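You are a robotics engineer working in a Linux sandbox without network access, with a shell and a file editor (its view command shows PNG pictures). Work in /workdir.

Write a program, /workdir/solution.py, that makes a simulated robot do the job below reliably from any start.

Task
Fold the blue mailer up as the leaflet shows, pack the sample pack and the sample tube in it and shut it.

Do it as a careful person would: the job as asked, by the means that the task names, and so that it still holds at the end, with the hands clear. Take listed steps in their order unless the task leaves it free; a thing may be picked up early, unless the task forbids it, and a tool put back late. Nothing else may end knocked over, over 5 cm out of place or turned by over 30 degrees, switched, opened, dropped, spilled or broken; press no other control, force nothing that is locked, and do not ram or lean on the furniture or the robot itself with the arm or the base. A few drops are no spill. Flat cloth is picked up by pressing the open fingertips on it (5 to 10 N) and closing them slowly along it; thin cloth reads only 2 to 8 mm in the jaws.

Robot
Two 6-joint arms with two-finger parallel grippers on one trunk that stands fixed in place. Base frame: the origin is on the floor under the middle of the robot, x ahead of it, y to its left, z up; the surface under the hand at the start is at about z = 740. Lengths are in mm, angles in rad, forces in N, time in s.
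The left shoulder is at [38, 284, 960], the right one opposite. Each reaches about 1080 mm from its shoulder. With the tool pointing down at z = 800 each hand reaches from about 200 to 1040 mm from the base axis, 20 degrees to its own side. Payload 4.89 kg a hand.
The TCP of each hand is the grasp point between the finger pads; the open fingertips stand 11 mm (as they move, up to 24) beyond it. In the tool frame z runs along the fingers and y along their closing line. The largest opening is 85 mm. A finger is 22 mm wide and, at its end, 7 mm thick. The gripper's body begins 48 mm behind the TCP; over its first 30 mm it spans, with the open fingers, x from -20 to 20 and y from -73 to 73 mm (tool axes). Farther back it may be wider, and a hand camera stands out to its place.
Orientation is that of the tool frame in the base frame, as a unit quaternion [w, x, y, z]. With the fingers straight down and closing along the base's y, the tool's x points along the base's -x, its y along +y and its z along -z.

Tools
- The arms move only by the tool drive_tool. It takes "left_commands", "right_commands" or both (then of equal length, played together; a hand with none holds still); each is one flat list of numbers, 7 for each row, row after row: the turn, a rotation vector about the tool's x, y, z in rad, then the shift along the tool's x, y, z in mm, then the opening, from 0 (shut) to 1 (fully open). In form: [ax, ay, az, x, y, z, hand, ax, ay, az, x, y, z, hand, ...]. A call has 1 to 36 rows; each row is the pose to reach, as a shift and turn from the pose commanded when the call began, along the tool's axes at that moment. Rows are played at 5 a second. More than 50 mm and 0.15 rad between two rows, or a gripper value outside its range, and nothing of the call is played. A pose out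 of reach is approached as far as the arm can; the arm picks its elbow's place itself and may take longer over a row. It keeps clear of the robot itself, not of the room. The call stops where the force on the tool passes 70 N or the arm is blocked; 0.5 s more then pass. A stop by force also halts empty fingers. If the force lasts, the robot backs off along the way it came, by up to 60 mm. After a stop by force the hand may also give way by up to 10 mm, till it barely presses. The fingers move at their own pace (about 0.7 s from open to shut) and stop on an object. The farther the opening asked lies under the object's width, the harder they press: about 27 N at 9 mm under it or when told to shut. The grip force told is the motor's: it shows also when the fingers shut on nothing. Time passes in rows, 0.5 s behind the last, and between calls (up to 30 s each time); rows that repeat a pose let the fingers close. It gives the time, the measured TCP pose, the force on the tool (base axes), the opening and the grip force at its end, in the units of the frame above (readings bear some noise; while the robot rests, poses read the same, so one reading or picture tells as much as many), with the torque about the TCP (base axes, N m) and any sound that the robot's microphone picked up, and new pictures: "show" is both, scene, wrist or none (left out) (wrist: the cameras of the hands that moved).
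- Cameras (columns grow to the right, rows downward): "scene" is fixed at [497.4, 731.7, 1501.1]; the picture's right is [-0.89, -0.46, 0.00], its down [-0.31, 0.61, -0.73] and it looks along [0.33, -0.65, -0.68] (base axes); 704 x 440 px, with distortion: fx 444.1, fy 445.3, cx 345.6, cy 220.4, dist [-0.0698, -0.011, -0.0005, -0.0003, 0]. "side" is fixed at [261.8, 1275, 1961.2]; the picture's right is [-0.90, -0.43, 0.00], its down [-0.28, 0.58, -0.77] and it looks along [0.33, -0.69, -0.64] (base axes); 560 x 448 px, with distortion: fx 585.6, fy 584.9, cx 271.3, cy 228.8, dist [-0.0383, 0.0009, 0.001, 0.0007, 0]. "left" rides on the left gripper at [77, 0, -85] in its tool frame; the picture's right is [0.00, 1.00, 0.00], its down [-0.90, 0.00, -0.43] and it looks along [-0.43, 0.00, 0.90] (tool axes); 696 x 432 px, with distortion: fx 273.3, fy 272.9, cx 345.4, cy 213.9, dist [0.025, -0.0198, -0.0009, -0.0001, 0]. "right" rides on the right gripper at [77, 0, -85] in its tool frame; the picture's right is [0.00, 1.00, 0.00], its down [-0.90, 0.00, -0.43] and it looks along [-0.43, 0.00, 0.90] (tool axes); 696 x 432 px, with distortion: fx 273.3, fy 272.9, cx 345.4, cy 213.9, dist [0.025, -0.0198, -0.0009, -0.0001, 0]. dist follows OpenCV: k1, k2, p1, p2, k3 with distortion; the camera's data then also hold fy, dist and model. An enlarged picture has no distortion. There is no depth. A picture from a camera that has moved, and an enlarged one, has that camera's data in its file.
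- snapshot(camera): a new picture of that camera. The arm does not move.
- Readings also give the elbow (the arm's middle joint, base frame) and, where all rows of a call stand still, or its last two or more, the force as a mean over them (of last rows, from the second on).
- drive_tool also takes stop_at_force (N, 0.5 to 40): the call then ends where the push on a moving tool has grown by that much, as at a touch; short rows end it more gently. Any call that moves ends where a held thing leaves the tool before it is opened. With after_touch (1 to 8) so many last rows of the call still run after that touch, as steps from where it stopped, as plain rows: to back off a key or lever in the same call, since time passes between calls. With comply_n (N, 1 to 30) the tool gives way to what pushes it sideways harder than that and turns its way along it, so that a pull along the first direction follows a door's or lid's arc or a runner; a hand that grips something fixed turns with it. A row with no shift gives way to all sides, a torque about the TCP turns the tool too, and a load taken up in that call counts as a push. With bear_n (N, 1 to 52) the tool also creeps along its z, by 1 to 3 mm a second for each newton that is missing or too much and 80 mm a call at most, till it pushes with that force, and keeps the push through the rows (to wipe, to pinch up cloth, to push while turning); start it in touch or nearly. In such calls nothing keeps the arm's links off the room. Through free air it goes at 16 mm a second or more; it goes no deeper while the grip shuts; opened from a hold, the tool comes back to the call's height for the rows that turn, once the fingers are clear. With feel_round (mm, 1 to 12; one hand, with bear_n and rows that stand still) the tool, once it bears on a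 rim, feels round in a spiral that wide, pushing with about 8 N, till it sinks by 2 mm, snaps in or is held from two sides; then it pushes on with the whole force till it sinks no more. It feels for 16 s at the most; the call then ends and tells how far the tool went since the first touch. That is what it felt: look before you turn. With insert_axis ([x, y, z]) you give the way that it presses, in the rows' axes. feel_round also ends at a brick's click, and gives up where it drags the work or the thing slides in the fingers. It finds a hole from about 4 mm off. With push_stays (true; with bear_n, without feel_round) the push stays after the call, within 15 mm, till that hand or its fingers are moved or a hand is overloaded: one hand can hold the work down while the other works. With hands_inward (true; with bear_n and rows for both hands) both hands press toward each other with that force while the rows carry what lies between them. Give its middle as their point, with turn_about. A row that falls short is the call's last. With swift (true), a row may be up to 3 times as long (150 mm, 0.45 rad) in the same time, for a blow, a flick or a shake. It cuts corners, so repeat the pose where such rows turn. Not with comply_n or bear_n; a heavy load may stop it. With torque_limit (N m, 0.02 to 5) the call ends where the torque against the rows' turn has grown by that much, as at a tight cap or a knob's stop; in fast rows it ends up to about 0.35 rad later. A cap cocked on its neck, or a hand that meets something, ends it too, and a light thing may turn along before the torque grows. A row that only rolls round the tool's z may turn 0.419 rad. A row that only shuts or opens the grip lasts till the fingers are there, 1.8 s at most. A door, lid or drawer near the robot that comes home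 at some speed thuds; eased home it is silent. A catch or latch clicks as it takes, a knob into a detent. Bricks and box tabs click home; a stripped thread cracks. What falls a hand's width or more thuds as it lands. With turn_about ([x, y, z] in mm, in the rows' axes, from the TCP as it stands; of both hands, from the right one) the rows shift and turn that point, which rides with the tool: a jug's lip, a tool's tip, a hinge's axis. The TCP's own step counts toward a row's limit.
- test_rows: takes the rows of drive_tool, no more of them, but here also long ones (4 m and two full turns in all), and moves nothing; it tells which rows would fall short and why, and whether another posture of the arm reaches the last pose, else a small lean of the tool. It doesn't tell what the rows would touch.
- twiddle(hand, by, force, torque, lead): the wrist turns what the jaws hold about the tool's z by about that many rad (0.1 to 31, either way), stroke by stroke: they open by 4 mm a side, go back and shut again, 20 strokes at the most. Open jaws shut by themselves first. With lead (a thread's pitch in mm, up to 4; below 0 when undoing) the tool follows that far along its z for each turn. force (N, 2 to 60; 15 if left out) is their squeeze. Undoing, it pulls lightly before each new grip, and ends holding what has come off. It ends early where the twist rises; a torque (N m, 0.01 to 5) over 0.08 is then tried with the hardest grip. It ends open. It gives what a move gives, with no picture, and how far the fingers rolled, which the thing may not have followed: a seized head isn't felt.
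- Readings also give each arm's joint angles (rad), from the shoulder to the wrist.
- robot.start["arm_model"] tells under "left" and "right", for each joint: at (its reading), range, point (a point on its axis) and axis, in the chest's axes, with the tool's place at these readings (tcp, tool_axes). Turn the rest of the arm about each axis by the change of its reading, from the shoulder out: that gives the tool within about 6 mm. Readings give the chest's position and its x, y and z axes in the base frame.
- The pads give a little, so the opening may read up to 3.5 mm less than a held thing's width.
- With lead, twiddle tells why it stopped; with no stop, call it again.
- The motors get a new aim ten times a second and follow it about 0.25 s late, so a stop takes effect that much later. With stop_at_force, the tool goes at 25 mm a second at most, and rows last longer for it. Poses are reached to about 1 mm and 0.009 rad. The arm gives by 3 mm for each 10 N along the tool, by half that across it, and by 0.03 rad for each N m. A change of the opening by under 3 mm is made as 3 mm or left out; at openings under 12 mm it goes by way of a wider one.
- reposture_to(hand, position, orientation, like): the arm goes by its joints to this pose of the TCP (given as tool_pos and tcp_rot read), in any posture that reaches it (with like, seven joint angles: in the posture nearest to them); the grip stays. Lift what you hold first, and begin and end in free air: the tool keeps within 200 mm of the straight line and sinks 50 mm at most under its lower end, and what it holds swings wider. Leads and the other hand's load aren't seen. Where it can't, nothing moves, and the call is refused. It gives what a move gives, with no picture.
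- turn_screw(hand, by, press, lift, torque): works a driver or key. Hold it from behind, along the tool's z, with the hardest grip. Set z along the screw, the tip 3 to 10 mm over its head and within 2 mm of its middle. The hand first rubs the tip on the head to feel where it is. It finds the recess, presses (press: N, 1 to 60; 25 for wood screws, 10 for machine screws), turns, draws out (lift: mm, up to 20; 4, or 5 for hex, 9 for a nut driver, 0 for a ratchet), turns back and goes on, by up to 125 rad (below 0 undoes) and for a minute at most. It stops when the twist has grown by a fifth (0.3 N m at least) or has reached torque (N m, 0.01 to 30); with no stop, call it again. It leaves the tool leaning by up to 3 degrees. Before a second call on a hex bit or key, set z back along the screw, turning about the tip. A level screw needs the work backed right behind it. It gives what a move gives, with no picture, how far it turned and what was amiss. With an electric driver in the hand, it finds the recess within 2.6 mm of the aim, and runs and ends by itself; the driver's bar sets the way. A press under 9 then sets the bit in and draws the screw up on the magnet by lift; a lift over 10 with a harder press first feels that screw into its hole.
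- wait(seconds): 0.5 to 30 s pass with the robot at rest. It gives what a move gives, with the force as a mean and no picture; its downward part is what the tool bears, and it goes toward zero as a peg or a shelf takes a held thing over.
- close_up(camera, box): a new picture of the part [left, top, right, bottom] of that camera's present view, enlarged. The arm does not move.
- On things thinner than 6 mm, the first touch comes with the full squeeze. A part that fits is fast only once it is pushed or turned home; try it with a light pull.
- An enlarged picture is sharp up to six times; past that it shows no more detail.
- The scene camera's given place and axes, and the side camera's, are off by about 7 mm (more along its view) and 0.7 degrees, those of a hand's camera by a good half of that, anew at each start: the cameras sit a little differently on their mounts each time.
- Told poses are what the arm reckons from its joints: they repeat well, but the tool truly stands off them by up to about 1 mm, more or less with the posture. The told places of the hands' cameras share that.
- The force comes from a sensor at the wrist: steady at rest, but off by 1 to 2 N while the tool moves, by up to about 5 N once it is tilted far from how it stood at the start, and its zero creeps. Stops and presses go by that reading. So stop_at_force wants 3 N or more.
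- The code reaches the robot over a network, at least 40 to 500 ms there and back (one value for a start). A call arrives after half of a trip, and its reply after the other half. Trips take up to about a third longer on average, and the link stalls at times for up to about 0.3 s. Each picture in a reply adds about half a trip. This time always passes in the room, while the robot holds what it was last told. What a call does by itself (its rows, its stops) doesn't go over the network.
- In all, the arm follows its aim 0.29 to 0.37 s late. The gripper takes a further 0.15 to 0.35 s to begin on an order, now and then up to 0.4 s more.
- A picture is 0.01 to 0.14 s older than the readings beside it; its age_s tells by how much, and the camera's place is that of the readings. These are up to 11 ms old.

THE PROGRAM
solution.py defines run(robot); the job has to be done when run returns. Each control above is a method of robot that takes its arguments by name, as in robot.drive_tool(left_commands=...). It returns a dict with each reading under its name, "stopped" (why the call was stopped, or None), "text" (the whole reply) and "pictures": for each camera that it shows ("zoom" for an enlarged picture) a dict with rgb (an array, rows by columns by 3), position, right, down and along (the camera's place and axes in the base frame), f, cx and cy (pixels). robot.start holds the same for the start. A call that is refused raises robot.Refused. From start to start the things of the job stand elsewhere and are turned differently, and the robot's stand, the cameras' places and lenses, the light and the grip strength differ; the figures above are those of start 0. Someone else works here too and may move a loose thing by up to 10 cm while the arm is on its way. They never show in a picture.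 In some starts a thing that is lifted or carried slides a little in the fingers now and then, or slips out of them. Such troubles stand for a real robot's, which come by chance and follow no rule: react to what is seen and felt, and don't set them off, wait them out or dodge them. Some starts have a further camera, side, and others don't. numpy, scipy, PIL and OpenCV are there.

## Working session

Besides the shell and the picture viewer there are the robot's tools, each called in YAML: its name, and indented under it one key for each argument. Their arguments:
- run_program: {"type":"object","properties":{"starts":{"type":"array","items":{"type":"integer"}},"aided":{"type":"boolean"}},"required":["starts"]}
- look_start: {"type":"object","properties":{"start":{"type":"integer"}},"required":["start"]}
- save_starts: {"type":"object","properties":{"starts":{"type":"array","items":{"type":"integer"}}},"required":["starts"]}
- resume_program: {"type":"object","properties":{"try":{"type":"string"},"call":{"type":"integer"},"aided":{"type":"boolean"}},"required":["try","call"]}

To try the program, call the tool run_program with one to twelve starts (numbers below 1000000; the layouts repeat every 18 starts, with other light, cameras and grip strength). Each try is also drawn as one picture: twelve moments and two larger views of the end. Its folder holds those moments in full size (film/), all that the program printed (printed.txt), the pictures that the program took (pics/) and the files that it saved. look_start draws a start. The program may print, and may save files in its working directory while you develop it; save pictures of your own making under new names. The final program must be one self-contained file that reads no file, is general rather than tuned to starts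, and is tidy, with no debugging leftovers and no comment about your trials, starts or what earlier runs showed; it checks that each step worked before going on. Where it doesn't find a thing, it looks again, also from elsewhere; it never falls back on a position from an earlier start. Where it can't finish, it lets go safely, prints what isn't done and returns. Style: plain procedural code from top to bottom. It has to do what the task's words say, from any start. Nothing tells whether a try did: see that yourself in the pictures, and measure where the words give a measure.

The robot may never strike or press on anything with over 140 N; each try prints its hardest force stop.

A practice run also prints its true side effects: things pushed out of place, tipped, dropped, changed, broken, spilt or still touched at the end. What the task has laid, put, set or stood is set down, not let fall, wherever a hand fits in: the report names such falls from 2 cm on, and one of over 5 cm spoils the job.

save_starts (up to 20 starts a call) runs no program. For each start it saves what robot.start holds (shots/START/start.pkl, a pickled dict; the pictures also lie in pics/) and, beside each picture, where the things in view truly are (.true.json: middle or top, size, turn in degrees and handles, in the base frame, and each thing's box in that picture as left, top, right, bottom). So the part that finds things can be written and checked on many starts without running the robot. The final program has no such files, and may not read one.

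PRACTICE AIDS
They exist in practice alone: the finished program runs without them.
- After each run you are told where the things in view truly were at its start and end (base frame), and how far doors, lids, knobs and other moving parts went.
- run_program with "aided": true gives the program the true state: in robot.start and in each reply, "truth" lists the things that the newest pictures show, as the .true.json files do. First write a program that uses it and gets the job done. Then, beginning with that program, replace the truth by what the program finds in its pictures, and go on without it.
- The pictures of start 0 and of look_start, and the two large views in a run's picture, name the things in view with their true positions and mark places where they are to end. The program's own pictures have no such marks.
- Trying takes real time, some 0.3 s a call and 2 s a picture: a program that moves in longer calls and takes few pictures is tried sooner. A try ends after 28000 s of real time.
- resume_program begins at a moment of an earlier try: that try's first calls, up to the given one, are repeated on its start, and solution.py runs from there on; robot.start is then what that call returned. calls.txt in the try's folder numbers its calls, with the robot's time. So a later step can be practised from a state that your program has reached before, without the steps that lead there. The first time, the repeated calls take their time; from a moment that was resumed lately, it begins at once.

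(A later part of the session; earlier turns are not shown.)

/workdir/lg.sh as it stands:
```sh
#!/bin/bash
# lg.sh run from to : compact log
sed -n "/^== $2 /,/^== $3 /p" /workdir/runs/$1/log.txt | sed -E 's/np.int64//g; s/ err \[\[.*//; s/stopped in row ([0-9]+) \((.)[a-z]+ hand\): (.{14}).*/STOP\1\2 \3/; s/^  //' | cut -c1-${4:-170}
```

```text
truly, at the end (base frame, mm): blue mailer middle [664.0, 0.0, 741.0], turned -90.0 degrees; sample pack middle [650.0, -16.0, 752.0], turned -90.0 degrees; blue mailer inside top [668.0, 0.0, 743.0], turned -90.0 degrees; sample tube middle [696.0, 6.0, 751.0], turned -89.0 degrees; blue mailer right wall top middle [664.0, -100.0, 804.0], turned to 92.3 degrees (shut 90.0, open 0.0); blue mailer left wall top middle [663.0, 100.0, 805.0], turned to 87.5 degrees (shut 90.0, open 0.0); blue mailer right front ear middle [629.0, -100.0, 772.0], turned to 89.5 degrees (shut 90.0, open 0.0); blue mailer right lid wing middle [664.0, -89.0, 779.0], turned to 97.6 degrees (shut 90.0, open 0.0); blue mailer left lid wing middle [663.0, 89.0, 779.0], turned to 97.9 degrees (shut 90.0, open 0.0); blue mailer right outer wall middle [664.0, -103.0, 773.0], turned to 89.6 degrees (shut 90.0, open 0.0); blue mailer left outer wall middle [663.0, 104.0, 773.0], turned to 89.6 degrees (shut 90.0, open 0.0); blue mailer right inner wall middle [664.0, -96.0, 773.0], turned to 87.0 degrees (shut 90.0, open 0.0); blue mailer left inner wall middle [663.0, 96.0, 774.0], turned to 91.9 degrees (shut 90.0, open 0.0); blue mailer lid middle [664.0, 0.0, 802.0], turned to 91.0 degrees (shut 90.0, open 0.0); blue mailer right back ear middle [697.0, -100.0, 771.0], turned to 89.6 degrees (shut 90.0, open 0.0); blue mailer left back ear middle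 [697.0, 100.0, 771.0], turned to 89.6 degrees (shut 90.0, open 0.0)
truly, parts that move: blue mailer right front ear turns from 90 (shut) to 0 (open) degrees: -0 at the start, -22.9 to 163.4 on the way, 89.5 at the end; blue mailer right inner wall turns from 90 (shut) to 0 (open) degrees: 0 at the start, -0.4 to 99.7 on the way, 87 at the end; blue mailer right wall top turns from 90 (shut) to 0 (open) degrees: 0 at the start, 0 to 98.4 on the way, 92.3 at the end; blue mailer right outer wall turns from 90 (shut) to 0 (open) degrees: 0 at the start, 0 to 90.3 on the way, 89.6 at the end; blue mailer left inner wall turns from 90 (shut) to 0 (open) degrees: 0 at the start, -1.1 to 108.9 on the way, 91.9 at the end; blue mailer left front ear turns from 90 (shut) to 0 (open) degrees: -0 at the start, -22.9 to 159.1 on the way, 89.5 at the end; blue mailer left wall top turns from 90 (shut) to 0 (open) degrees: 0 at the start, 0 to 98.5 on the way, 87.5 at the end; blue mailer left outer wall turns from 90 (shut) to 0 (open) degrees: 0 at the start, 0 to 90 on the way, 89.6 at the end
The mailer is folded, packed and shut.

start 42: the program ran to its end; ended at 576 s after 227 calls; force stops 0; side effects: none; picture: runs/031_start42/film.png
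truly, at the start (base frame, mm): blue mailer middle [702.0, 147.0, 741.0], turned -75.0 degrees; sample pack middle [741.0, 554.0, 749.0], turned 171.0 degrees; blue mailer inside top [706.0, 148.0, 743.0], turned -75.0 degrees; sample tube middle [762.0, -258.0, 748.0], turned 56.0 degrees; blue mailer right front ear middle [647.0, -1.0, 741.0], turned to -0.0 degrees (shut 90.0, open 0.0); blue mailer right inner wall middle [756.0, -50.0, 741.0], turned to 0.0 degrees (shut 90.0, open 0.0); blue mailer right wall top middle [747.0, -17.0, 741.0], turned to 0.0 degrees (shut 90.0, open 0.0); blue mailer right outer wall middle [738.0, 16.0, 741.0], turned to 0.0 degrees (shut 90.0, open 0.0); blue mailer left inner wall middle [648.0, 343.0, 741.0], turned to 0.0 degrees (shut 90.0, open 0.0); blue mailer left wall top middle [657.0, 310.0, 741.0], turned to 0.0 degrees (shut 90.0, open 0.0); blue mailer left front ear middle [580.0, 245.0, 741.0], turned to -0.0 degrees (shut 90.0, open 0.0); blue mailer left outer wall middle [666.0, 277.0, 741.0], turned to 0.0 degrees (shut 90.0, open 0.0); blue mailer front wall middle [612.0, 122.0, 741.0], turned to 0.0 degrees (shut 90.0, open 0.0); blue mailer right back ear middle [824.0, 48.0, 741.0], turned to 0.0 degrees (shut 90.0, open 0.0); blue mailer left back ear middle [756.0, 294.0, 741.0], turned to 0.0 degrees (shut 90.0, open 0.0)
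truly, at the end (base frame, mm): blue mailer middle [662.0, 9.0, 741.0], turned -91.0 degrees; sample pack middle [648.0, -6.0, 752.0], turned 88.0 degrees; sample tube middle [694.0, 14.0, 751.0], turned 89.0 degrees; blue mailer right wall top middle [660.0, -91.0, 804.0], turned to 93.3 degrees (shut 90.0, open 0.0); blue mailer left wall top middle [664.0, 109.0, 804.0], turned to 94.3 degrees (shut 90.0, open 0.0); blue mailer right front ear middle [626.0, -90.0, 772.0], turned to 89.5 degrees (shut 90.0, open 0.0); blue mailer left front ear middle [630.0, 110.0, 772.0], turned to 89.6 degrees (shut 90.0, open 0.0); blue mailer right lid wing middle [661.0, -80.0, 779.0], turned to 97.2 degrees (shut 90.0, open 0.0); blue mailer left lid wing middle [664.0, 98.0, 779.0], turned to 97.5 degrees (shut 90.0, open 0.0); blue mailer right outer wall middle [660.0, -95.0, 773.0], turned to 89.6 degrees (shut 90.0, open 0.0); blue mailer right inner wall middle [660.0, -87.0, 773.0], turned to 86.0 degrees (shut 90.0, open 0.0); blue mailer left outer wall middle [664.0, 112.0, 773.0], turned to 89.6 degrees (shut 90.0, open 0.0); blue mailer left inner wall middle [664.0, 105.0, 773.0], turned to 85.0 degrees (shut 90.0, open 0.0); blue mailer lid middle [663.0, 9.0, 802.0], turned to 90.8 degrees (shut 90.0, open 0.0); blue mailer right back ear middle [694.0, -92.0, 771.0], turned to 89.6 degrees (shut 90.0, open 0.0); blue mailer front wall middle [600.0, 10.0, 773.0], turned to 89.2 degrees (shut 90.0, open 0.0)
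truly, parts that move: blue mailer right front ear turns from 90 (shut) to 0 (open) degrees: -0 at the start, -23.9 to 162.2 on the way, 89.5 at the end; blue mailer right inner wall turns from 90 (shut) to 0 (open) degrees: 0 at the start, -0.6 to 104.7 on the way, 86 at the end; blue mailer right wall top turns from 90 (shut) to 0 (open) degrees: 0 at the start, 0 to 98.4 on the way, 93.3 at the end; blue mailer right outer wall turns from 90 (shut) to 0 (open) degrees: 0 at the start, 0 to 90.4 on the way, 89.6 at the end; blue mailer left inner wall turns from 90 (shut) to 0 (open) degrees: 0 at the start, -0.8 to 99.6 on the way, 85 at the end; blue mailer left wall top turns from 90 (shut) to 0 (open) degrees: 0 at the start, 0 to 98.6 on the way, 94.3 at the end; blue mailer left front ear turns from 90 (shut) to 0 (open) degrees: -0 at the start, -23.9 to 160 on the way, 89.6 at the end; blue mailer left outer wall turns from 90 (shut) to 0 (open) degrees: 0 at the start, 0 to 90.5 on the way, 89.6 at the end
pack the pack: the sample pack slipped out of the fingers
The mailer is folded, packed and shut.

start 44: the program ran to its end; ended at 87 s after 28 calls; force stops 0; side effects: none; picture: runs/031_start44/film.png
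truly, at the start (base frame, mm): blue mailer middle [746.0, -67.0, 741.0], turned -55.0 degrees; sample pack middle [794.0, 280.0, 749.0], turned 130.0 degrees; blue mailer inside top [749.0, -64.0, 743.0], turned -55.0 degrees; sample tube middle [814.0, -353.0, 748.0], turned -37.0 degrees; blue mailer right front ear middle [743.0, -224.0, 741.0], turned to -0.0 degrees (shut 90.0, open 0.0); blue mailer right inner wall middle [862.0, -234.0, 741.0], turned to 0.0 degrees (shut 90.0, open 0.0); blue mailer right wall top middle [842.0, -206.0, 741.0], turned to 0.0 degrees (shut 90.0, open 0.0); blue mailer front wall middle [669.0, -119.0, 741.0], turned to 0.0 degrees (shut 90.0, open 0.0); blue mailer right outer wall middle [823.0, -178.0, 741.0], turned to 0.0 degrees (shut 90.0, open 0.0)
truly, at the end (base frame, mm): blue mailer middle [670.0, -4.0, 773.0], turned -82.0 degrees; sample pack middle [794.0, 280.0, 749.0], turned 130.0 degrees; blue mailer inside top [674.0, -4.0, 773.0], turned -82.0 degrees; sample tube middle [814.0, -353.0, 748.0], turned -37.0 degrees; blue mailer back wall middle [753.0, 7.0, 742.0], turned to 30.3 degrees (shut 90.0, open 0.0); blue mailer lid middle [844.0, 19.0, 742.0], turned to 0.5 degrees (shut 90.0, open 0.0); blue mailer left back ear middle [735.0, 133.0, 742.0], turned to 0.0 degrees (shut 90.0, open 0.0); blue mailer left lid wing middle [830.0, 133.0, 742.0], turned to 0.0 degrees (shut 90.0, open 0.0); blue mailer left outer wall middle [652.0, 130.0, 774.0], turned to 0.3 degrees (shut 90.0, open 0.0); blue mailer right back ear middle [769.0, -120.0, 742.0], turned to 0.0 degrees (shut 90.0, open 0.0); blue mailer right lid wing middle [860.0, -96.0, 742.0], turned to 0.0 degrees (shut 90.0, open 0.0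); blue mailer front wall middle [591.0, -15.0, 821.0], turned to 1.3 degrees (shut 90.0, open 0.0); blue mailer left front ear middle [575.0, 112.0, 821.0], turned to -0.0 degrees (shut 90.0, open 0.0); blue mailer left wall top middle [647.0, 164.0, 774.0], turned to 0.0 degrees (shut 90.0, open 0.0); blue mailer right outer wall middle [687.0, -138.0, 774.0], turned to 0.3 degrees (shut 90.0, open 0.0); blue mailer tuck flap middle [931.0, 30.0, 742.0], turned to -0.0 degrees (shut 90.0, open 0.0)
truly, parts that move: blue mailer right front ear turns from 90 (shut) to 0 (open) degrees: -0 at the start, -0 to -0 on the way, -0 at the end; blue mailer right inner wall turns from 90 (shut) to 0 (open) degrees: 0 at the start, 0 to 0 on the way, 0 at the end; blue mailer right wall top turns from 90 (shut) to 0 (open) degrees: 0 at the start, 0 to 0 on the way, 0 at the end; blue mailer front wall turns from 90 (shut) to 0 (open) degrees: 0 at the start, 0 to 4.6 on the way, 1.3 at the end; blue mailer right outer wall turns from 90 (shut) to 0 (open) degrees: 0 at the start, 0 to 0.3 on the way, 0.3 at the end; blue mailer left inner wall turns from 90 (shut) to 0 (open) degrees: 0 at the start, 0 to 0 on the way, 0 at the end; blue mailer left wall top turns from 90 (shut) to 0 (open) degrees: 0 at the start, 0 to 0 on the way, 0 at the end; blue mailer left outer wall turns from 90 (shut) to 0 (open) degrees: 0 at the start, 0 to 0.3 on the way, 0.3 at the end
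crease the back wall: a pose is out of reach
while getting clear: a pose is out of reach
while getting clear: a pose is out of reach
crease the back wall: a pose is out of reach
while getting clear: a pose is out of reach
while getting clear: a pose is out of reach
crease the back wall: a pose is out of reach
while getting clear: a pose is out of reach
while getting clear: a pose is out of reach
Not done: crease the back wall

start 45: the program ran to its end; ended at 627 s after 246 calls; force stops 0; side effects: none; picture: runs/031_start45/film.png
truly, at the start (base frame, mm): blue mailer middle [726.0, 102.0, 741.0], turned -64.0 degrees; sample pack middle [744.0, 337.0, 749.0], turned 90.0 degrees; blue mailer inside top [730.0, 104.0, 743.0], turned -64.0 degrees; sample tube middle [740.0, -263.0, 748.0], turned 1.0 degrees; blue mailer left inner wall middle [636.0, 285.0, 741.0], turned to 0.0 degrees (shut 90.0, open 0.0); blue mailer right front ear middle [700.0, -52.0, 741.0], turned to -0.0 degrees (shut 90.0, open 0.0); blue mailer left wall top middle [651.0, 255.0, 741.0], turned to 0.0 degrees (shut 90.0, open 0.0); blue mailer left back ear middle [752.0, 257.0, 741.0], turned to 0.0 degrees (shut 90.0, open 0.0); blue mailer left outer wall middle [666.0, 223.0, 741.0], turned to 0.0 degrees (shut 90.0, open 0.0); blue mailer left lid wing middle [841.0, 288.0, 741.0], turned to 0.0 degrees (shut 90.0, open 0.0); blue mailer right inner wall middle [816.0, -81.0, 741.0], turned to 0.0 degrees (shut 90.0, open 0.0); blue mailer right wall top middle [801.0, -50.0, 741.0], turned to 0.0 degrees (shut 90.0, open 0.0); blue mailer right outer wall middle [786.0, -19.0, 741.0], turned to 0.0 degrees (shut 90.0, open 0.0); blue mailer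 left front ear middle [587.0, 176.0, 741.0], turned to -0.0 degrees (shut 90.0, open 0.0); blue mailer front wall middle [643.0, 61.0, 741.0], turned to 0.0 degrees (shut 90.0, open 0.0); blue mailer back wall middle [810.0, 144.0, 741.0], turned to -0.0 degrees (shut 90.0, open 0.0)
truly, at the end (base frame, mm): blue mailer middle [717.0, 5.0, 741.0], turned -84.0 degrees; sample pack middle [704.0, -11.0, 752.0], turned 94.0 degrees; blue mailer inside top [721.0, 6.0, 743.0], turned -84.0 degrees; sample tube middle [747.0, 14.0, 751.0], turned 96.0 degrees; blue mailer tuck flap middle [654.0, -1.0, 859.0], turned to 63.2 degrees (shut 90.0, open 0.0); blue mailer left lid wing middle [705.0, 93.0, 820.0], turned to 98.1 degrees (shut 90.0, open 0.0); blue mailer right lid wing middle [723.0, -84.0, 820.0], turned to 97.0 degrees (shut 90.0, open 0.0); blue mailer left wall top middle [707.0, 105.0, 804.0], turned to 93.3 degrees (shut 90.0, open 0.0); blue mailer right wall top middle [727.0, -94.0, 805.0], turned to 88.9 degrees (shut 90.0, open 0.0); blue mailer left front ear middle [674.0, 102.0, 771.0], turned to 89.6 degrees (shut 90.0, open 0.0); blue mailer lid middle [728.0, 7.0, 838.0], turned to 54.3 degrees (shut 90.0, open 0.0); blue mailer right front ear middle [693.0, -97.0, 771.0], turned to 89.6 degrees (shut 90.0, open 0.0); blue mailer left outer wall middle [707.0, 108.0, 773.0], turned to 89.6 degrees (shut 90.0, open 0.0); blue mailer left inner wall middle [708.0, 101.0, 773.0], turned to 86.1 degrees (shut 90.0, open 0.0); blue mailer right outer wall middle [727.0, -98.0, 773.0], turned to 89.6 degrees (shut 90.0, open 0.0); blue mailer right inner wall middle [726.0, -90.0, 774.0], turned to 90.4 degrees (shut 90.0, open 0.0)
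truly, parts that move: blue mailer left inner wall turns from 90 (shut) to 0 (open) degrees: 0 at the start, -0.9 to 99.3 on the way, 86.1 at the end; blue mailer right front ear turns from 90 (shut) to 0 (open) degrees: -0 at the start, -23.6 to 160.5 on the way, 89.6 at the end; blue mailer left wall top turns from 90 (shut) to 0 (open) degrees: 0 at the start, -0.4 to 98.2 on the way, 93.3 at the end; blue mailer left back ear turns from 90 (shut) to 0 (open) degrees: 0 at the start, -23.3 to 161.1 on the way, 89.6 at the end; blue mailer left outer wall turns from 90 (shut) to 0 (open) degrees: 0 at the start, 0 to 90.2 on the way, 89.6 at the end; blue mailer left lid wing turns from 90 (shut) to 0 (open) degrees: 0 at the start, 0 to 170.3 on the way, 98.1 at the end; blue mailer right inner wall turns from 90 (shut) to 0 (open) degrees: 0 at the start, -0.6 to 109.1 on the way, 90.4 at the end; blue mailer right wall top turns from 90 (shut) to 0 (open) degrees: 0 at the start, 0 to 99.5 on the way, 88.9 at the end
shut the lid: the lid stays at 55 degrees
shut the lid: the lid stays at 56 degrees
shut the lid: the front wall is not in the fingers
Not done: shut the lid

start 48: the program ran to its end; ended at 559 s after 207 calls; force stops 0; side effects: none; picture: runs/031_start48/film.png
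truly, at the start (base frame, mm): blue mailer middle [758.0, -5.0, 741.0], turned -115.0 degrees; sample pack middle [780.0, 306.0, 749.0], turned 178.0 degrees; blue mailer inside top [762.0, -7.0, 743.0], turned -115.0 degrees; sample tube middle [969.0, -342.0, 748.0], turned 23.0 degrees; blue mailer left front ear middle [729.0, 149.0, 741.0], turned to -0.0 degrees (shut 90.0, open 0.0); blue mailer front wall middle [674.0, 34.0, 741.0], turned to 0.0 degrees (shut 90.0, open 0.0); blue mailer right inner wall middle [672.0, -190.0, 741.0], turned to 0.0 degrees (shut 90.0, open 0.0); blue mailer right wall top middle [687.0, -159.0, 741.0], turned to 0.0 degrees (shut 90.0, open 0.0); blue mailer right front ear middle [621.0, -82.0, 741.0], turned to -0.0 degrees (shut 90.0, open 0.0); blue mailer right outer wall middle [701.0, -128.0, 741.0], turned to 0.0 degrees (shut 90.0, open 0.0); blue mailer right back ear middle [788.0, -159.0, 741.0], turned to 0.0 degrees (shut 90.0, open 0.0); blue mailer left outer wall middle [815.0, 117.0, 741.0], turned to 0.0 degrees (shut 90.0, open 0.0); blue mailer left wall top middle [830.0, 149.0, 741.0], turned to 0.0 degrees (shut 90.0, open 0.0); blue mailer left inner wall middle [844.0, 180.0, 741.0], turned to 0.0 degrees (shut 90.0, open 0.0); blue mailer right lid wing middle [878.0, -188.0, 741.0], turned to 0.0 degrees (shut 90.0, open 0.0)
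truly, at the end (base frame, mm): blue mailer middle [715.0, 1.0, 741.0], turned -90.0 degrees; sample pack middle [702.0, -14.0, 752.0], turned 88.0 degrees; blue mailer inside top [719.0, 1.0, 743.0], turned -90.0 degrees; sample tube middle [749.0, 4.0, 751.0], turned 89.0 degrees; blue mailer left wall top middle [715.0, 101.0, 805.0], turned to 89.5 degrees (shut 90.0, open 0.0); blue mailer right wall top middle [715.0, -99.0, 804.0], turned to 91.9 degrees (shut 90.0, open 0.0); blue mailer left front ear middle [681.0, 101.0, 772.0], turned to 89.5 degrees (shut 90.0, open 0.0); blue mailer left lid wing middle [715.0, 89.0, 780.0], turned to 98.9 degrees (shut 90.0, open 0.0); blue mailer right lid wing middle [715.0, -88.0, 780.0], turned to 98.0 degrees (shut 90.0, open 0.0); blue mailer left outer wall middle [715.0, 105.0, 773.0], turned to 89.6 degrees (shut 90.0, open 0.0); blue mailer left inner wall middle [715.0, 97.0, 774.0], turned to 89.9 degrees (shut 90.0, open 0.0); blue mailer right outer wall middle [715.0, -103.0, 773.0], turned to 89.6 degrees (shut 90.0, open 0.0); blue mailer right inner wall middle [715.0, -95.0, 773.0], turned to 87.5 degrees (shut 90.0, open 0.0); blue mailer lid middle [715.0, 1.0, 803.0], turned to 90.4 degrees (shut 90.0, open 0.0); blue mailer left back ear middle [749.0, 101.0, 771.0], turned to 89.6 degrees (shut 90.0, open 0.0); blue mailer right back ear middle [748.0, -99.0, 771.0], turned to 89.6 degrees (shut 90.0, open 0.0)
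truly, parts that move: blue mailer left front ear turns from 90 (shut) to 0 (open) degrees: -0 at the start, -23.9 to 158.3 on the way, 89.5 at the end; blue mailer front wall turns from 90 (shut) to 0 (open) degrees: 0 at the start, 0 to 145 on the way, 89.2 at the end; blue mailer right inner wall turns from 90 (shut) to 0 (open) degrees: 0 at the start, -0.8 to 99.3 on the way, 87.5 at the end; blue mailer right wall top turns from 90 (shut) to 0 (open) degrees: 0 at the start, 0 to 98.3 on the way, 91.9 at the end; blue mailer right front ear turns from 90 (shut) to 0 (open) degrees: -0 at the start, -23.9 to 160.4 on the way, 89.5 at the end; blue mailer right outer wall turns from 90 (shut) to 0 (open) degrees: 0 at the start, 0 to 89.9 on the way, 89.6 at the end; blue mailer right back ear turns from 90 (shut) to 0 (open) degrees: 0 at the start, -8.3 to 158 on the way, 89.6 at the end; blue mailer left outer wall turns from 90 (shut) to 0 (open) degrees: 0 at the start, 0 to 90.5 on the way, 89.6 at the end
The mailer is folded, packed and shut.

start 50: the program ran to its end; ended at 653 s after 242 calls; force stops 0; side effects: none; picture: runs/031_start50/film.png
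truly, at the start (base frame, mm): blue mailer middle [769.0, 3.0, 741.0], turned -131.0 degrees; sample pack middle [897.0, 361.0, 749.0], turned 41.0 degrees; blue mailer inside top [772.0, 1.0, 743.0], turned -131.0 degrees; sample tube middle [747.0, -311.0, 748.0], turned 110.0 degrees; blue mailer left front ear middle [782.0, 160.0, 741.0], turned to -0.0 degrees (shut 90.0, open 0.0); blue mailer right inner wall middle [636.0, -152.0, 741.0], turned to 0.0 degrees (shut 90.0, open 0.0); blue mailer right wall top middle [658.0, -126.0, 741.0], turned to 0.0 degrees (shut 90.0, open 0.0); blue mailer right front ear middle [616.0, -34.0, 741.0], turned to -0.0 degrees (shut 90.0, open 0.0); blue mailer right outer wall middle [681.0, -99.0, 741.0], turned to 0.0 degrees (shut 90.0, open 0.0); blue mailer front wall middle [698.0, 63.0, 741.0], turned to 0.0 degrees (shut 90.0, open 0.0); blue mailer left outer wall middle [856.0, 106.0, 741.0], turned to 0.0 degrees (shut 90.0, open 0.0); blue mailer left wall top middle [879.0, 132.0, 741.0], turned to 0.0 degrees (shut 90.0, open 0.0); blue mailer right back ear middle [755.0, -153.0, 741.0], turned to 0.0 degrees (shut 90.0, open 0.0); blue mailer left inner wall middle [901.0, 158.0, 741.0], turned to 0.0 degrees (shut 90.0, open 0.0); blue mailer right lid wing middle [834.0, -205.0, 741.0], turned to 0.0 degrees (shut 90.0, open 0.0); blue mailer left back ear middle [921.0, 40.0, 741.0], turned to 0.0 degrees (shut 90.0, open 0.0)
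truly, at the end (base frame, mm): blue mailer middle [666.0, 1.0, 741.0], turned -89.0 degrees; sample pack middle [652.0, -17.0, 752.0], turned -90.0 degrees; blue mailer inside top [670.0, 1.0, 743.0], turned -89.0 degrees; sample tube middle [699.0, 6.0, 751.0], turned 91.0 degrees; blue mailer left wall top middle [665.0, 101.0, 805.0], turned to 88.2 degrees (shut 90.0, open 0.0); blue mailer right wall top middle [666.0, -99.0, 805.0], turned to 88.0 degrees (shut 90.0, open 0.0); blue mailer left front ear middle [630.0, 101.0, 772.0], turned to 89.5 degrees (shut 90.0, open 0.0); blue mailer right front ear middle [632.0, -99.0, 772.0], turned to 89.5 degrees (shut 90.0, open 0.0); blue mailer left lid wing middle [664.0, 90.0, 780.0], turned to 98.1 degrees (shut 90.0, open 0.0); blue mailer right lid wing middle [666.0, -87.0, 780.0], turned to 98.7 degrees (shut 90.0, open 0.0); blue mailer left outer wall middle [665.0, 105.0, 773.0], turned to 89.6 degrees (shut 90.0, open 0.0); blue mailer left inner wall middle [665.0, 97.0, 774.0], turned to 91.2 degrees (shut 90.0, open 0.0); blue mailer right outer wall middle [666.0, -102.0, 773.0], turned to 89.6 degrees (shut 90.0, open 0.0); blue mailer right inner wall middle [666.0, -95.0, 774.0], turned to 91.4 degrees (shut 90.0, open 0.0); blue mailer lid middle [666.0, 1.0, 803.0], turned to 90.0 degrees (shut 90.0, open 0.0); blue mailer left back ear middle [698.0, 101.0, 771.0], turned to 89.6 degrees (shut 90.0, open 0.0)
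truly, parts that move: blue mailer left front ear turns from 90 (shut) to 0 (open) degrees: -0 at the start, -24.3 to 160.4 on the way, 89.5 at the end; blue mailer right inner wall turns from 90 (shut) to 0 (open) degrees: 0 at the start, -0.8 to 109.6 on the way, 91.4 at the end; blue mailer right wall top turns from 90 (shut) to 0 (open) degrees: 0 at the start, 0 to 99.1 on the way, 88 at the end; blue mailer right front ear turns from 90 (shut) to 0 (open) degrees: -0 at the start, -24.3 to 160.6 on the way, 89.5 at the end; blue mailer right outer wall turns from 90 (shut) to 0 (open) degrees: 0 at the start, 0 to 90.4 on the way, 89.6 at the end; blue mailer front wall turns from 90 (shut) to 0 (open) degrees: 0 at the start, 0 to 145.1 on the way, 89.2 at the end; blue mailer left outer wall turns from 90 (shut) to 0 (open) degrees: 0 at the start, 0 to 90.2 on the way, 89.6 at the end; blue mailer left wall top turns from 90 (shut) to 0 (open) degrees: 0 at the start, 0 to 98.6 on the way, 88.2 at the end
pack the tube: the sample tube slipped out of the fingers
pack the pack: the sample pack slipped out of the fingers
The mailer is folded, packed and shut.

start 53: the program ran to its end; ended at 553 s after 212 calls; force stops 0; side effects: none; picture: runs/031_start53/film.png
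truly, at the start (base frame, mm): blue mailer middle [713.0, -33.0, 741.0], turned -95.0 degrees; sample pack middle [739.0, 266.0, 749.0], turned -25.0 degrees; blue mailer inside top [717.0, -33.0, 743.0], turned -95.0 degrees; sample tube middle [945.0, -298.0, 748.0], turned -164.0 degrees; blue mailer right inner wall middle [695.0, -236.0, 741.0], turned to 0.0 degrees (shut 90.0, open 0.0); blue mailer right wall top middle [698.0, -202.0, 741.0], turned to 0.0 degrees (shut 90.0, open 0.0); blue mailer left front ear middle [633.0, 103.0, 741.0], turned to -0.0 degrees (shut 90.0, open 0.0); blue mailer right front ear middle [610.0, -151.0, 741.0], turned to -0.0 degrees (shut 90.0, open 0.0); blue mailer right outer wall middle [701.0, -167.0, 741.0], turned to 0.0 degrees (shut 90.0, open 0.0); blue mailer left inner wall middle [732.0, 171.0, 741.0], turned to 0.0 degrees (shut 90.0, open 0.0); blue mailer left wall top middle [729.0, 137.0, 741.0], turned to 0.0 degrees (shut 90.0, open 0.0); blue mailer right back ear middle [793.0, -168.0, 741.0], turned to 0.0 degrees (shut 90.0, open 0.0); blue mailer left outer wall middle [725.0, 102.0, 741.0], turned to 0.0 degrees (shut 90.0, open 0.0); blue mailer front wall middle [621.0, -24.0, 741.0], turned to 0.0 degrees (shut 90.0, open 0.0); blue mailer right lid wing middle [887.0, -164.0, 741.0], turned to 0.0 degrees (shut 90.0, open 0.0); blue mailer left back ear middle [816.0, 86.0, 741.0], turned to 0.0 degrees (shut 90.0, open 0.0)
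truly, at the end (base frame, mm): blue mailer middle [665.0, -1.0, 741.0], turned -90.0 degrees; sample pack middle [652.0, -16.0, 752.0], turned -90.0 degrees; blue mailer inside top [669.0, -1.0, 743.0], turned -90.0 degrees; sample tube middle [700.0, 3.0, 751.0], turned -91.0 degrees; blue mailer left wall top middle [665.0, 99.0, 804.0], turned to 92.3 degrees (shut 90.0, open 0.0); blue mailer right wall top middle [665.0, -101.0, 804.0], turned to 91.0 degrees (shut 90.0, open 0.0); blue mailer left front ear middle [630.0, 99.0, 772.0], turned to 89.6 degrees (shut 90.0, open 0.0); blue mailer left lid wing middle [665.0, 88.0, 780.0], turned to 98.1 degrees (shut 90.0, open 0.0); blue mailer right lid wing middle [665.0, -90.0, 780.0], turned to 98.0 degrees (shut 90.0, open 0.0); blue mailer left outer wall middle [665.0, 103.0, 773.0], turned to 89.6 degrees (shut 90.0, open 0.0); blue mailer right outer wall middle [665.0, -104.0, 773.0], turned to 89.6 degrees (shut 90.0, open 0.0); blue mailer left inner wall middle [665.0, 96.0, 773.0], turned to 87.0 degrees (shut 90.0, open 0.0); blue mailer right inner wall middle [665.0, -97.0, 773.0], turned to 88.4 degrees (shut 90.0, open 0.0); blue mailer lid middle [665.0, -1.0, 803.0], turned to 90.5 degrees (shut 90.0, open 0.0); blue mailer left back ear middle [698.0, 99.0, 771.0], turned to 89.6 degrees (shut 90.0, open 0.0); blue mailer right back ear middle [698.0, -101.0, 771.0], turned to 89.6 degrees (shut 90.0, open 0.0)
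truly, parts that move: blue mailer right inner wall turns from 90 (shut) to 0 (open) degrees: 0 at the start, -0.9 to 99.7 on the way, 88.4 at the end; blue mailer right wall top turns from 90 (shut) to 0 (open) degrees: 0 at the start, 0 to 98.4 on the way, 91 at the end; blue mailer left front ear turns from 90 (shut) to 0 (open) degrees: -0 at the start, -22.6 to 158.9 on the way, 89.6 at the end; blue mailer right front ear turns from 90 (shut) to 0 (open) degrees: -0 at the start, -22.6 to 161.1 on the way, 89.5 at the end; blue mailer right outer wall turns from 90 (shut) to 0 (open) degrees: 0 at the start, 0 to 90.1 on the way, 89.6 at the end; blue mailer left inner wall turns from 90 (shut) to 0 (open) degrees: 0 at the start, -0.9 to 99.9 on the way, 87 at the end; blue mailer left wall top turns from 90 (shut) to 0 (open) degrees: 0 at the start, 0 to 98.8 on the way, 92.3 at the end; blue mailer right back ear turns from 90 (shut) to 0 (open) degrees: 0 at the start, -11.6 to 157.3 on the way, 89.6 at the end
The mailer is folded, packed and shut.
```

```bash
cd /workdir
./lg.sh 031_start44 3 99 190 | head -50; cat runs/031_start44/calls.txt | tail -12
```

```text
== 3 lay the blank out after call 3 real 47s
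4 20.2 lay_out_blank:841  | l[0,0,0]w0.0 r[0,0,0]w0.0
SUPPORT 14 ((140), (144))
5 22.7 lay_out_blank:844  | l[-2,2,5]w0.0 r[2,-2,4]w0.0
6 31.5 lay_out_blank:845  mailer[661, -5, 741, -82, 0] | l[1,1,3]w0.0 r[-2,-2,4]w0.0 STOP16l the force on t
7 36.8 look:579  | l[0,0,0]w84.8 r[0,0,0]w85.3
MEASURE True [660.7, -5.2, -82.5] ([661.0, -5.0], -82.0) ((426), (436)) 
== 4 crease the back wall after call 7 real 154s
8 41.8 hold_down:526  | l[1,0,0]w0.0 r[0,0,0]w50.0
9 43.4 hold_down:527  | l[1,0,0]w0.0 r[-1,-2,17]w51.6
10 47.5 crease_back_wall:911 bw=67 fw=5 mailer[699, 0, 799, -82, 68] | l[1,-1,-2]w0.0 r[0,-2,17]w52.1
11 50.9 crease_back_wall:912 bw=27 fw=1 mailer[668, -5, 770, -82, 27] | l[1,0,0]w0.0 r[0,-2,17]w52.1 left hand out of reach, approached as far as the arm can: row 12 (row 12: the arm would m
TROUBLE a pose is out of reach
12 52.7 back_off:541  | l[1,0,0]w15.9 r[0,-2,17]w52.1
13 53.8 back_off:542  | l[2,0,0]w15.9 r[0,-2,17]w52.1 left hand out of reach, approached as far as the arm can: row 1 (row 1: the arm would meet the robot's body; short by 18.0 mm and 0.0 ra
14 55.0 look:579  | l[1,0,0]w15.9 r[0,0,0]w50.0 left hand out of reach, approached as far as the arm can: row 1 (row 1: the arm would meet the robot's body; short by 35.0 mm and 0.0 rad) STO
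15 57.8 hold_down:526  | l[1,0,0]w0.0 r[-1,0,0]w50.0
16 59.3 hold_down:527  | l[1,0,0]w0.0 r[0,-2,14]w51.3
17 63.4 crease_back_wall:911 bw=68 mailer[700, 0, 799, -82, 69] | l[1,-1,-2]w0.0 r[0,-2,14]w51.3
18 66.7 crease_back_wall:912 bw=29 mailer[669, -4, 772, -82, 29] | l[1,0,0]w0.0 r[0,-2,14]w51.3 left hand out of reach, approached as far as the arm can: row 12 (row 12: the arm would meet t
TROUBLE a pose is out of reach
19 68.5 back_off:541  | l[1,0,0]w15.9 r[0,-2,14]w51.3
20 69.6 back_off:542  | l[1,0,0]w15.9 r[0,-2,14]w51.3 left hand out of reach, approached as far as the arm can: row 1 (row 1: the arm would meet the robot's body; short by 18.0 mm and 0.0 ra
21 70.8 look:579  | l[1,0,-1]w15.9 r[0,0,0]w50.0 left hand out of reach, approached as far as the arm can: row 1 (row 1: the arm would meet the robot's body; short by 33.0 mm and 0.0 rad) ST
22 73.6 hold_down:526  | l[1,0,0]w0.0 r[0,0,0]w50.0
23 75.2 hold_down:527  | l[1,-1,0]w0.0 r[-1,-2,14]w51.3
24 79.3 crease_back_wall:911 bw=68 mailer[700, 0, 799, -82, 69] | l[2,-2,-2]w0.0 r[0,-2,14]w51.3
25 82.7 crease_back_wall:912 bw=30 mailer[670, -4, 774, -82, 31] | l[1,0,0]w0.0 r[0,-2,14]w51.3 left hand out of reach, approached as far as the arm can: row 12 (row 12: the arm would meet t
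TROUBLE a pose is out of reach
26 84.4 back_off:541  | l[1,0,0]w15.9 r[0,-3,14]w51.3
27 85.5 back_off:542  | l[2,0,0]w15.9 r[0,-3,14]w51.3 left hand out of reach, approached as far as the arm can: row 1 (row 1: the arm would meet the robot's body; short by 18.0 mm and 0.0 ra
28 86.7 look:579  | l[1,-1,-1]w15.9 r[0,0,0]w50.0 left hand out of reach, approached as far as the arm can: row 1 (row 1: the arm would meet the robot's body; short by 32.0 mm and 0.0 rad) S
17 63.4 s drive_tool
18 66.7 s drive_tool
19 68.5 s drive_tool
20 69.6 s drive_tool
21 70.8 s drive_tool
22 73.6 s drive_tool
23 75.2 s drive_tool
24 79.3 s drive_tool
25 82.7 s drive_tool
26 84.4 s drive_tool
27 85.5 s drive_tool
28 86.7 s drive_tool
```

```bash
cd /workdir && ./lg.sh 031_start45 17 99 175 | sed -E 's/(pack|tube)\[[^]]*\]//g; s/(MEASURE [A-Za-z]+ [^(]*\([^)]*\)).*(fw=[^ ]* bw=[^ ]* lid=[^ ]* tf=[^ ]*).*/\1 \2/' | head -48
```

```text
== 17 fold the tuck flap after call 203 real 1923s
204 532.4 hold_down:526  | l[-1,1,0]w40.0 r[0,1,1]w30.4
205 533.8 hold_down:527  | l[-1,-1,14]w40.7 r[0,1,1]w30.4
206 534.9 fold_tuck:1141  | l[-1,-1,14]w40.7 r[0,1,1]w30.4
207 536.5 fold_tuck:1142  | l[-1,-1,14]w40.7 r[0,1,1]w2.8
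208 540.5 fold_tuck:1145 tf=94 bw=89 mailer[666, -1, 742, -90, 0]   | l[0,2,11]w40.7 r[1,1,0]w2.8
209 542.4 fold_tuck:1146 tf=52 | l[-1,1,11]w40.5 r[2,2,0]w3.2
210 544.0 fold_tuck:1147 tf=47 | l[-1,1,12]w40.5 r[0,1,0]w29.9
211 545.1 fold_tuck:1148  | l[-2,1,11]w40.7 r[0,2,0]w29.9
212 548.1 look:579  | l[-1,0,1]w85.1 r[0,1,0]w85.1
MEASURE True [666.3, -1.7, -90.0] ([666.0, -1.0], -90.0) fw=89 bw=89 lid=0(0) tf=48(47)
== 18 shut the lid after call 212 real 2012s
213 553.1 hold_down:526  | l[-1,1,0]w40.0 r[0,1,0]w52.4
214 554.5 hold_down:527  | l[-1,-1,13]w40.7 r[0,0,0]w52.4
215 555.6 shut_lid:1173 tf=49 lid=3 | l[-1,-2,12]w40.7 r[0,1,1]w48.3
216 556.8 shut_lid:1173 tf=63 lid=6 | l[-1,-1,12]w40.7 r[0,1,2]w48.3
217 557.9 shut_lid:1173 tf=80 lid=10 bw=91 | l[-1,-1,12]w40.7 r[1,1,4]w48.3
218 559.3 shut_lid:1173 tf=90 lid=19 | l[-2,-1,12]w40.7 r[0,0,4]w48.8
219 561.0 shut_lid:1173 tf=101 lid=34 | l[-2,-1,12]w40.7 r[0,-1,4]w46.0
220 562.4 shut_lid:1173 tf=110 lid=47 | l[-2,-1,12]w40.7 r[-1,-3,4]w43.7
221 563.6 shut_lid:1173 tf=113 lid=56 | l[-1,-1,12]w40.7 r[-1,-3,3]w43.7
222 564.7 shut_lid:1173 lid=62 | l[-2,-1,12]w40.7 r[0,-3,2]w43.7
223 565.9 shut_lid:1173 tf=110 lid=67 | l[-1,-1,12]w40.7 r[1,-2,2]w43.7
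224 568.8 shut_lid:1174 tf=61 fw=91 lid=86 | l[-1,0,12]w40.5 r[1,-2,12]w67.2
225 577.4 shut_lid:1175  | l[-1,0,12]w40.5 r[1,-1,12]w67.6
226 578.8 shut_lid:1176 lid=53 | l[-2,0,12]w40.7 r[1,1,-1]w65.1
227 581.5 look:579  | l[-1,0,1]w84.9 r[0,1,1]w85.1
MEASURE True [666.5, -2.3, -90.0] ([666.0, -1.0], -90.0) fw=91 bw=90 lid=55(53) tf=59(62)
TROUBLE the lid stays at 55 degrees
228 584.0 look:579  | l[-1,0,1]w84.9 r[0,1,0]w85.1
MEASURE True [666.8, -1.8, -89.9] ([666.0, -1.0], -90.0) fw=91 bw=90 lid=55(53) tf=60(62)
229 587.7 hold_down:526  | l[-1,1,0]w40.0 r[0,1,0]w52.4
230 589.1 hold_down:527  | l[-2,-1,14]w40.7 r[0,0,0]w52.4
231 590.9 shut_lid:1173 tf=91 lid=68 bw=88 mailer[674, 0, 741, -87, 0]   | l[-2,2,12]w40.5 r[3,-4,2]w43.2
232 592.0 shut_lid:1173 tf=89 lid=73 | l[-2,2,12]w40.5 r[2,-4,2]w42.8
233 593.2 shut_lid:1173 tf=84 lid=78 | l[-2,2,12]w40.5 r[2,-4,2]w42.8
234 596.1 shut_lid:1174 tf=53 lid=86 | l[-2,2,11]w40.5 r[1,-2,10]w67.6
235 604.7 shut_lid:1175  | l[-2,2,12]w40.5 r[1,-2,10]w67.6
236 606.3 shut_lid:1176 tf=57 lid=54 bw=91 | l[-2,0,2]w40.0 r[0,1,-1]w66.5 STOP3r the held thing
237 607.3 shut_lid:1176  | l[-1,2,13]w40.5 r[0,1,-1]w66.5
238 610.0 look:579  | l[-1,0,1]w85.1 r[0,1,0]w85.1
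MEASURE True [674.9, -1.3, -86.8] ([675.0, 0.0], -87.0) fw=91 bw=90 lid=56(54) tf=55(57)
TROUBLE the lid stays at 56 degrees
239 612.5 look:579  | l[-2,-1,1]w85.1 r[0,1,0]w85.1
MEASURE True [676.0, -1.1, -86.9] ([675.0, 0.0], -87.0) fw=91 bw=90 lid=56(54) tf=55(57)
240 616.1 slide_box:861 tf=40 lid=87 mailer[702, 3, 750, -86, 8]   | l[-1,0,0]w85.1 r[3,-1,21]w40.5
241 617.9 slide_box:862 tf=63 lid=79 mailer[709, 4, 741, -85, 0]   | l[-1,0,0]w85.1 r[0,0,0]w0.0
TROUBLE the front wall is not in the fingers
```

```bash
cd /workdir && cat > lg2.sh <<'E'
#!/bin/bash
./lg.sh $1 $2 $3 400 | sed -E 's/^(MEASURE [A-Za-z]+ [^(]*\([^)]*\)) \(\(([0-9]+)\), \(([0-9]+)\)\).*/\1 \2 \3/; s/\.0\b//g; s/, /,/g' | cut -c1-${4:-150}
E
chmod +x lg2.sh; ./lg2.sh 031_start39 18 99 | sed -E 's/(pack|tube)\[[^]]*\]//g' | tail -n +11 | head -24; echo; ./lg2.sh 031_start36 3 4 | grep -v "SUPPORT\|:84[14] \|look:"
```

```text
219 621 shut_lid:1173 lid=59 | l[0,-1,15]w40.8 r[-1,-2,3]w42
220 622.4 shut_lid:1173 tf=112 lid=64 | l[0,-1,15]w40.8 r[-3,0,4]w43.2
221 625.6 shut_lid:1174 tf=90 lid=90 | l[0,-1,15]w40.8 r[-2,1,3]w66.8
222 634.4 shut_lid:1175  | l[0,-1,15]w40.8 r[-2,1,2]w66.8
223 636 shut_lid:1176  | l[-1,-1,15]w40.8 r[-1,0,1]w66.5
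224 638.9 look:579  | l[1,1,2]w85.2 r[-2,0,0]w85.2
MEASURE True [665.7,1,-89.1] ([666,1],-89) 547 579
TROUBLE the lid stays at 83 degrees
225 641.9 look:579  | l[2,1,1]w85.2 r[-2,0,0]w85.2
MEASURE True [666,1.3,-89.1] ([666,1],-89) 554 583
226 646.2 hold_down:526  | l[1,1,1]w40 r[-2,0,1]w52.4
227 647.8 hold_down:527  | l[1,-1,14]w40 r[-1,0,1]w52.4
228 649.2 shut_lid:1173  | l[1,-1,15]w40.4 r[-2,0,1]w42.4
229 650.6 shut_lid:1173  | l[1,0,14]w40 r[-1,0,0]w42.4
230 652 shut_lid:1173  | l[1,-1,15]w40.4 r[-1,0,1]w42.4
231 655.2 shut_lid:1174  | l[0,0,14]w40 r[-2,0,2]w66.5
232 664 shut_lid:1175  | l[1,-1,14]w40 r[-2,0,2]w66.5
233 665.6 shut_lid:1176  | l[0,0,14]w40.4 r[-1,0,1]w66.5
234 668.7 look:579  | l[1,1,0]w85.2 r[-1,0,0]w85.2
MEASURE True [666.3,1.1,-89.1] ([666,1],-89) 571 599

== 3 lay the blank out after call 3 real 38s
6 28.9 lay_out_blank:845  mailer[744,65,742,-173,0] | l[0,-1,0]w0 r[0,2,3]w0
7 30.3 lay_out_blank:846  | l[0,0,0]w0 r[0,0,0]w0
MEASURE True [744.7,64.9,-173.2] ([744,65],-173) 500 514
11 43.7 lay_out_blank:845  mailer[722,56,742,-153,0] | l[1,-1,1]w0 r[-1,0,1]w0 STOP9r the force on t
MEASURE True [722.8,55.6,-153.5] ([722,56],-153) 531 547
15 62.1 lay_out_blank:845  mailer[688,20,742,-110,0] | l[1,0,1]w0 r[-1,2,4]w0 STOP16r the force on t
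MEASURE True [687.6,19.9,-110.5] ([688,21],-110) 482 497
19 74.4 lay_out_blank:845  mailer[697,21,742,-111,0] | l[0,1,2]w0 r[-1,2,3]w0 STOP2r the force on t
MEASURE True [697.1,20.1,-111.5] ([697,21],-111) 499 514
23 85 lay_out_blank:845  mailer[706,23,742,-113,0] | l[0,0,0]w0 r[0,0,1]w0 STOP3r the force on t
MEASURE True [706.2,21.6,-113] ([706,23],-113) 498 511
27 99.3 lay_out_blank:845  mailer[708,0,742,-92,0] | l[-2,0,2]w0 r[1,-1,3]w0
28 100.6 lay_out_blank:846  | l[0,0,-1]w0 r[-1,0,0]w0
MEASURE True [707.6,-0.9,-91.7] ([708,0],-92) 462 472
TROUBLE the blank does not come to lie at the edge of the table
MEASURE True [707.5,-0.4,-91.8] ([708,0],-92) 460 474
== 4 crease the back wall after call 30 real 434s
```

```bash
cd /workdir && for r in 39 42 50; do ./lg2.sh 031_start$r 15 17 140 | grep -B4 -A1 "TROUBLE"; echo; done
```

```text
167 497.8 pick_up:670  tube[789,-358,764,142,0] | l[1,0,2]w85.2 r[0,0,-1]w25.9
168 503.7 pack:760  tube[638,-239,748,-89,0] | l[1,1,2]w85.2 r[0,0,0]w20.4 STOP24r the held thing
169 505 pack:760  | l[1,1,2]w85.2 r[0,0,0]w20.4
ITEM sample tube None ([638,-239,748],-89)
TROUBLE the sample tube slipped out of the fingers
170 507.1 back_off:541  | l[1,1,2]w85.2 r[0,-1,0]w36.4

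184 480.7 pick_up:670  pack[741,555,766,172,0] | l[0,0,-1]w51.2 r[1,1,0]w85.1
185 482.9 pack:760  pack[706,558,749,136,0] | l[0,0,0]w46.9 r[0,1,0]w85.1 STOP9l the held thing
186 487 pack:760  | l[0,0,0]w46.9 r[0,1,0]w85.1
ITEM sample pack None ([706,558,749],136)
TROUBLE the sample pack slipped out of the fingers
187 488.7 back_off:541  | l[0,0,0]w62.7 r[1,1,0]w85.1

171 485.6 pick_up:670  tube[773,-342,764,111,0] | l[-2,1,1]w85.2 r[1,0,-1]w26
172 488.9 pack:760  tube[634,-233,748,85,0] | l[-1,1,1]w85.2 r[1,0,0]w19.2 STOP11r the held thing
173 490.1 pack:760  | l[-1,0,2]w85.2 r[0,0,0]w19.2
ITEM sample tube None ([634,-233,748],85)
TROUBLE the sample tube slipped out of the fingers
174 492.2 back_off:541  | l[-1,0,2]w85.2 r[0,0,0]w35.2
--
198 544.9 pick_up:670  pack[897,361,765,41,0] | l[-1,0,-1]w50.8 r[1,0,0]w85.2
199 546.5 pack:760  pack[893,362,749,38,0] | l[-1,0,-1]w47.6 r[1,0,0]w85.2 STOP4l the held thing
200 551.6 pack:760  | l[-1,0,-1]w47.6 r[1,0,0]w85.2
ITEM sample pack None ([893,362,749],38)
TROUBLE the sample pack slipped out of the fingers
201 553.5 back_off:541  | l[-1,0,-1]w63.6 r[1,0,0]w85.2
```

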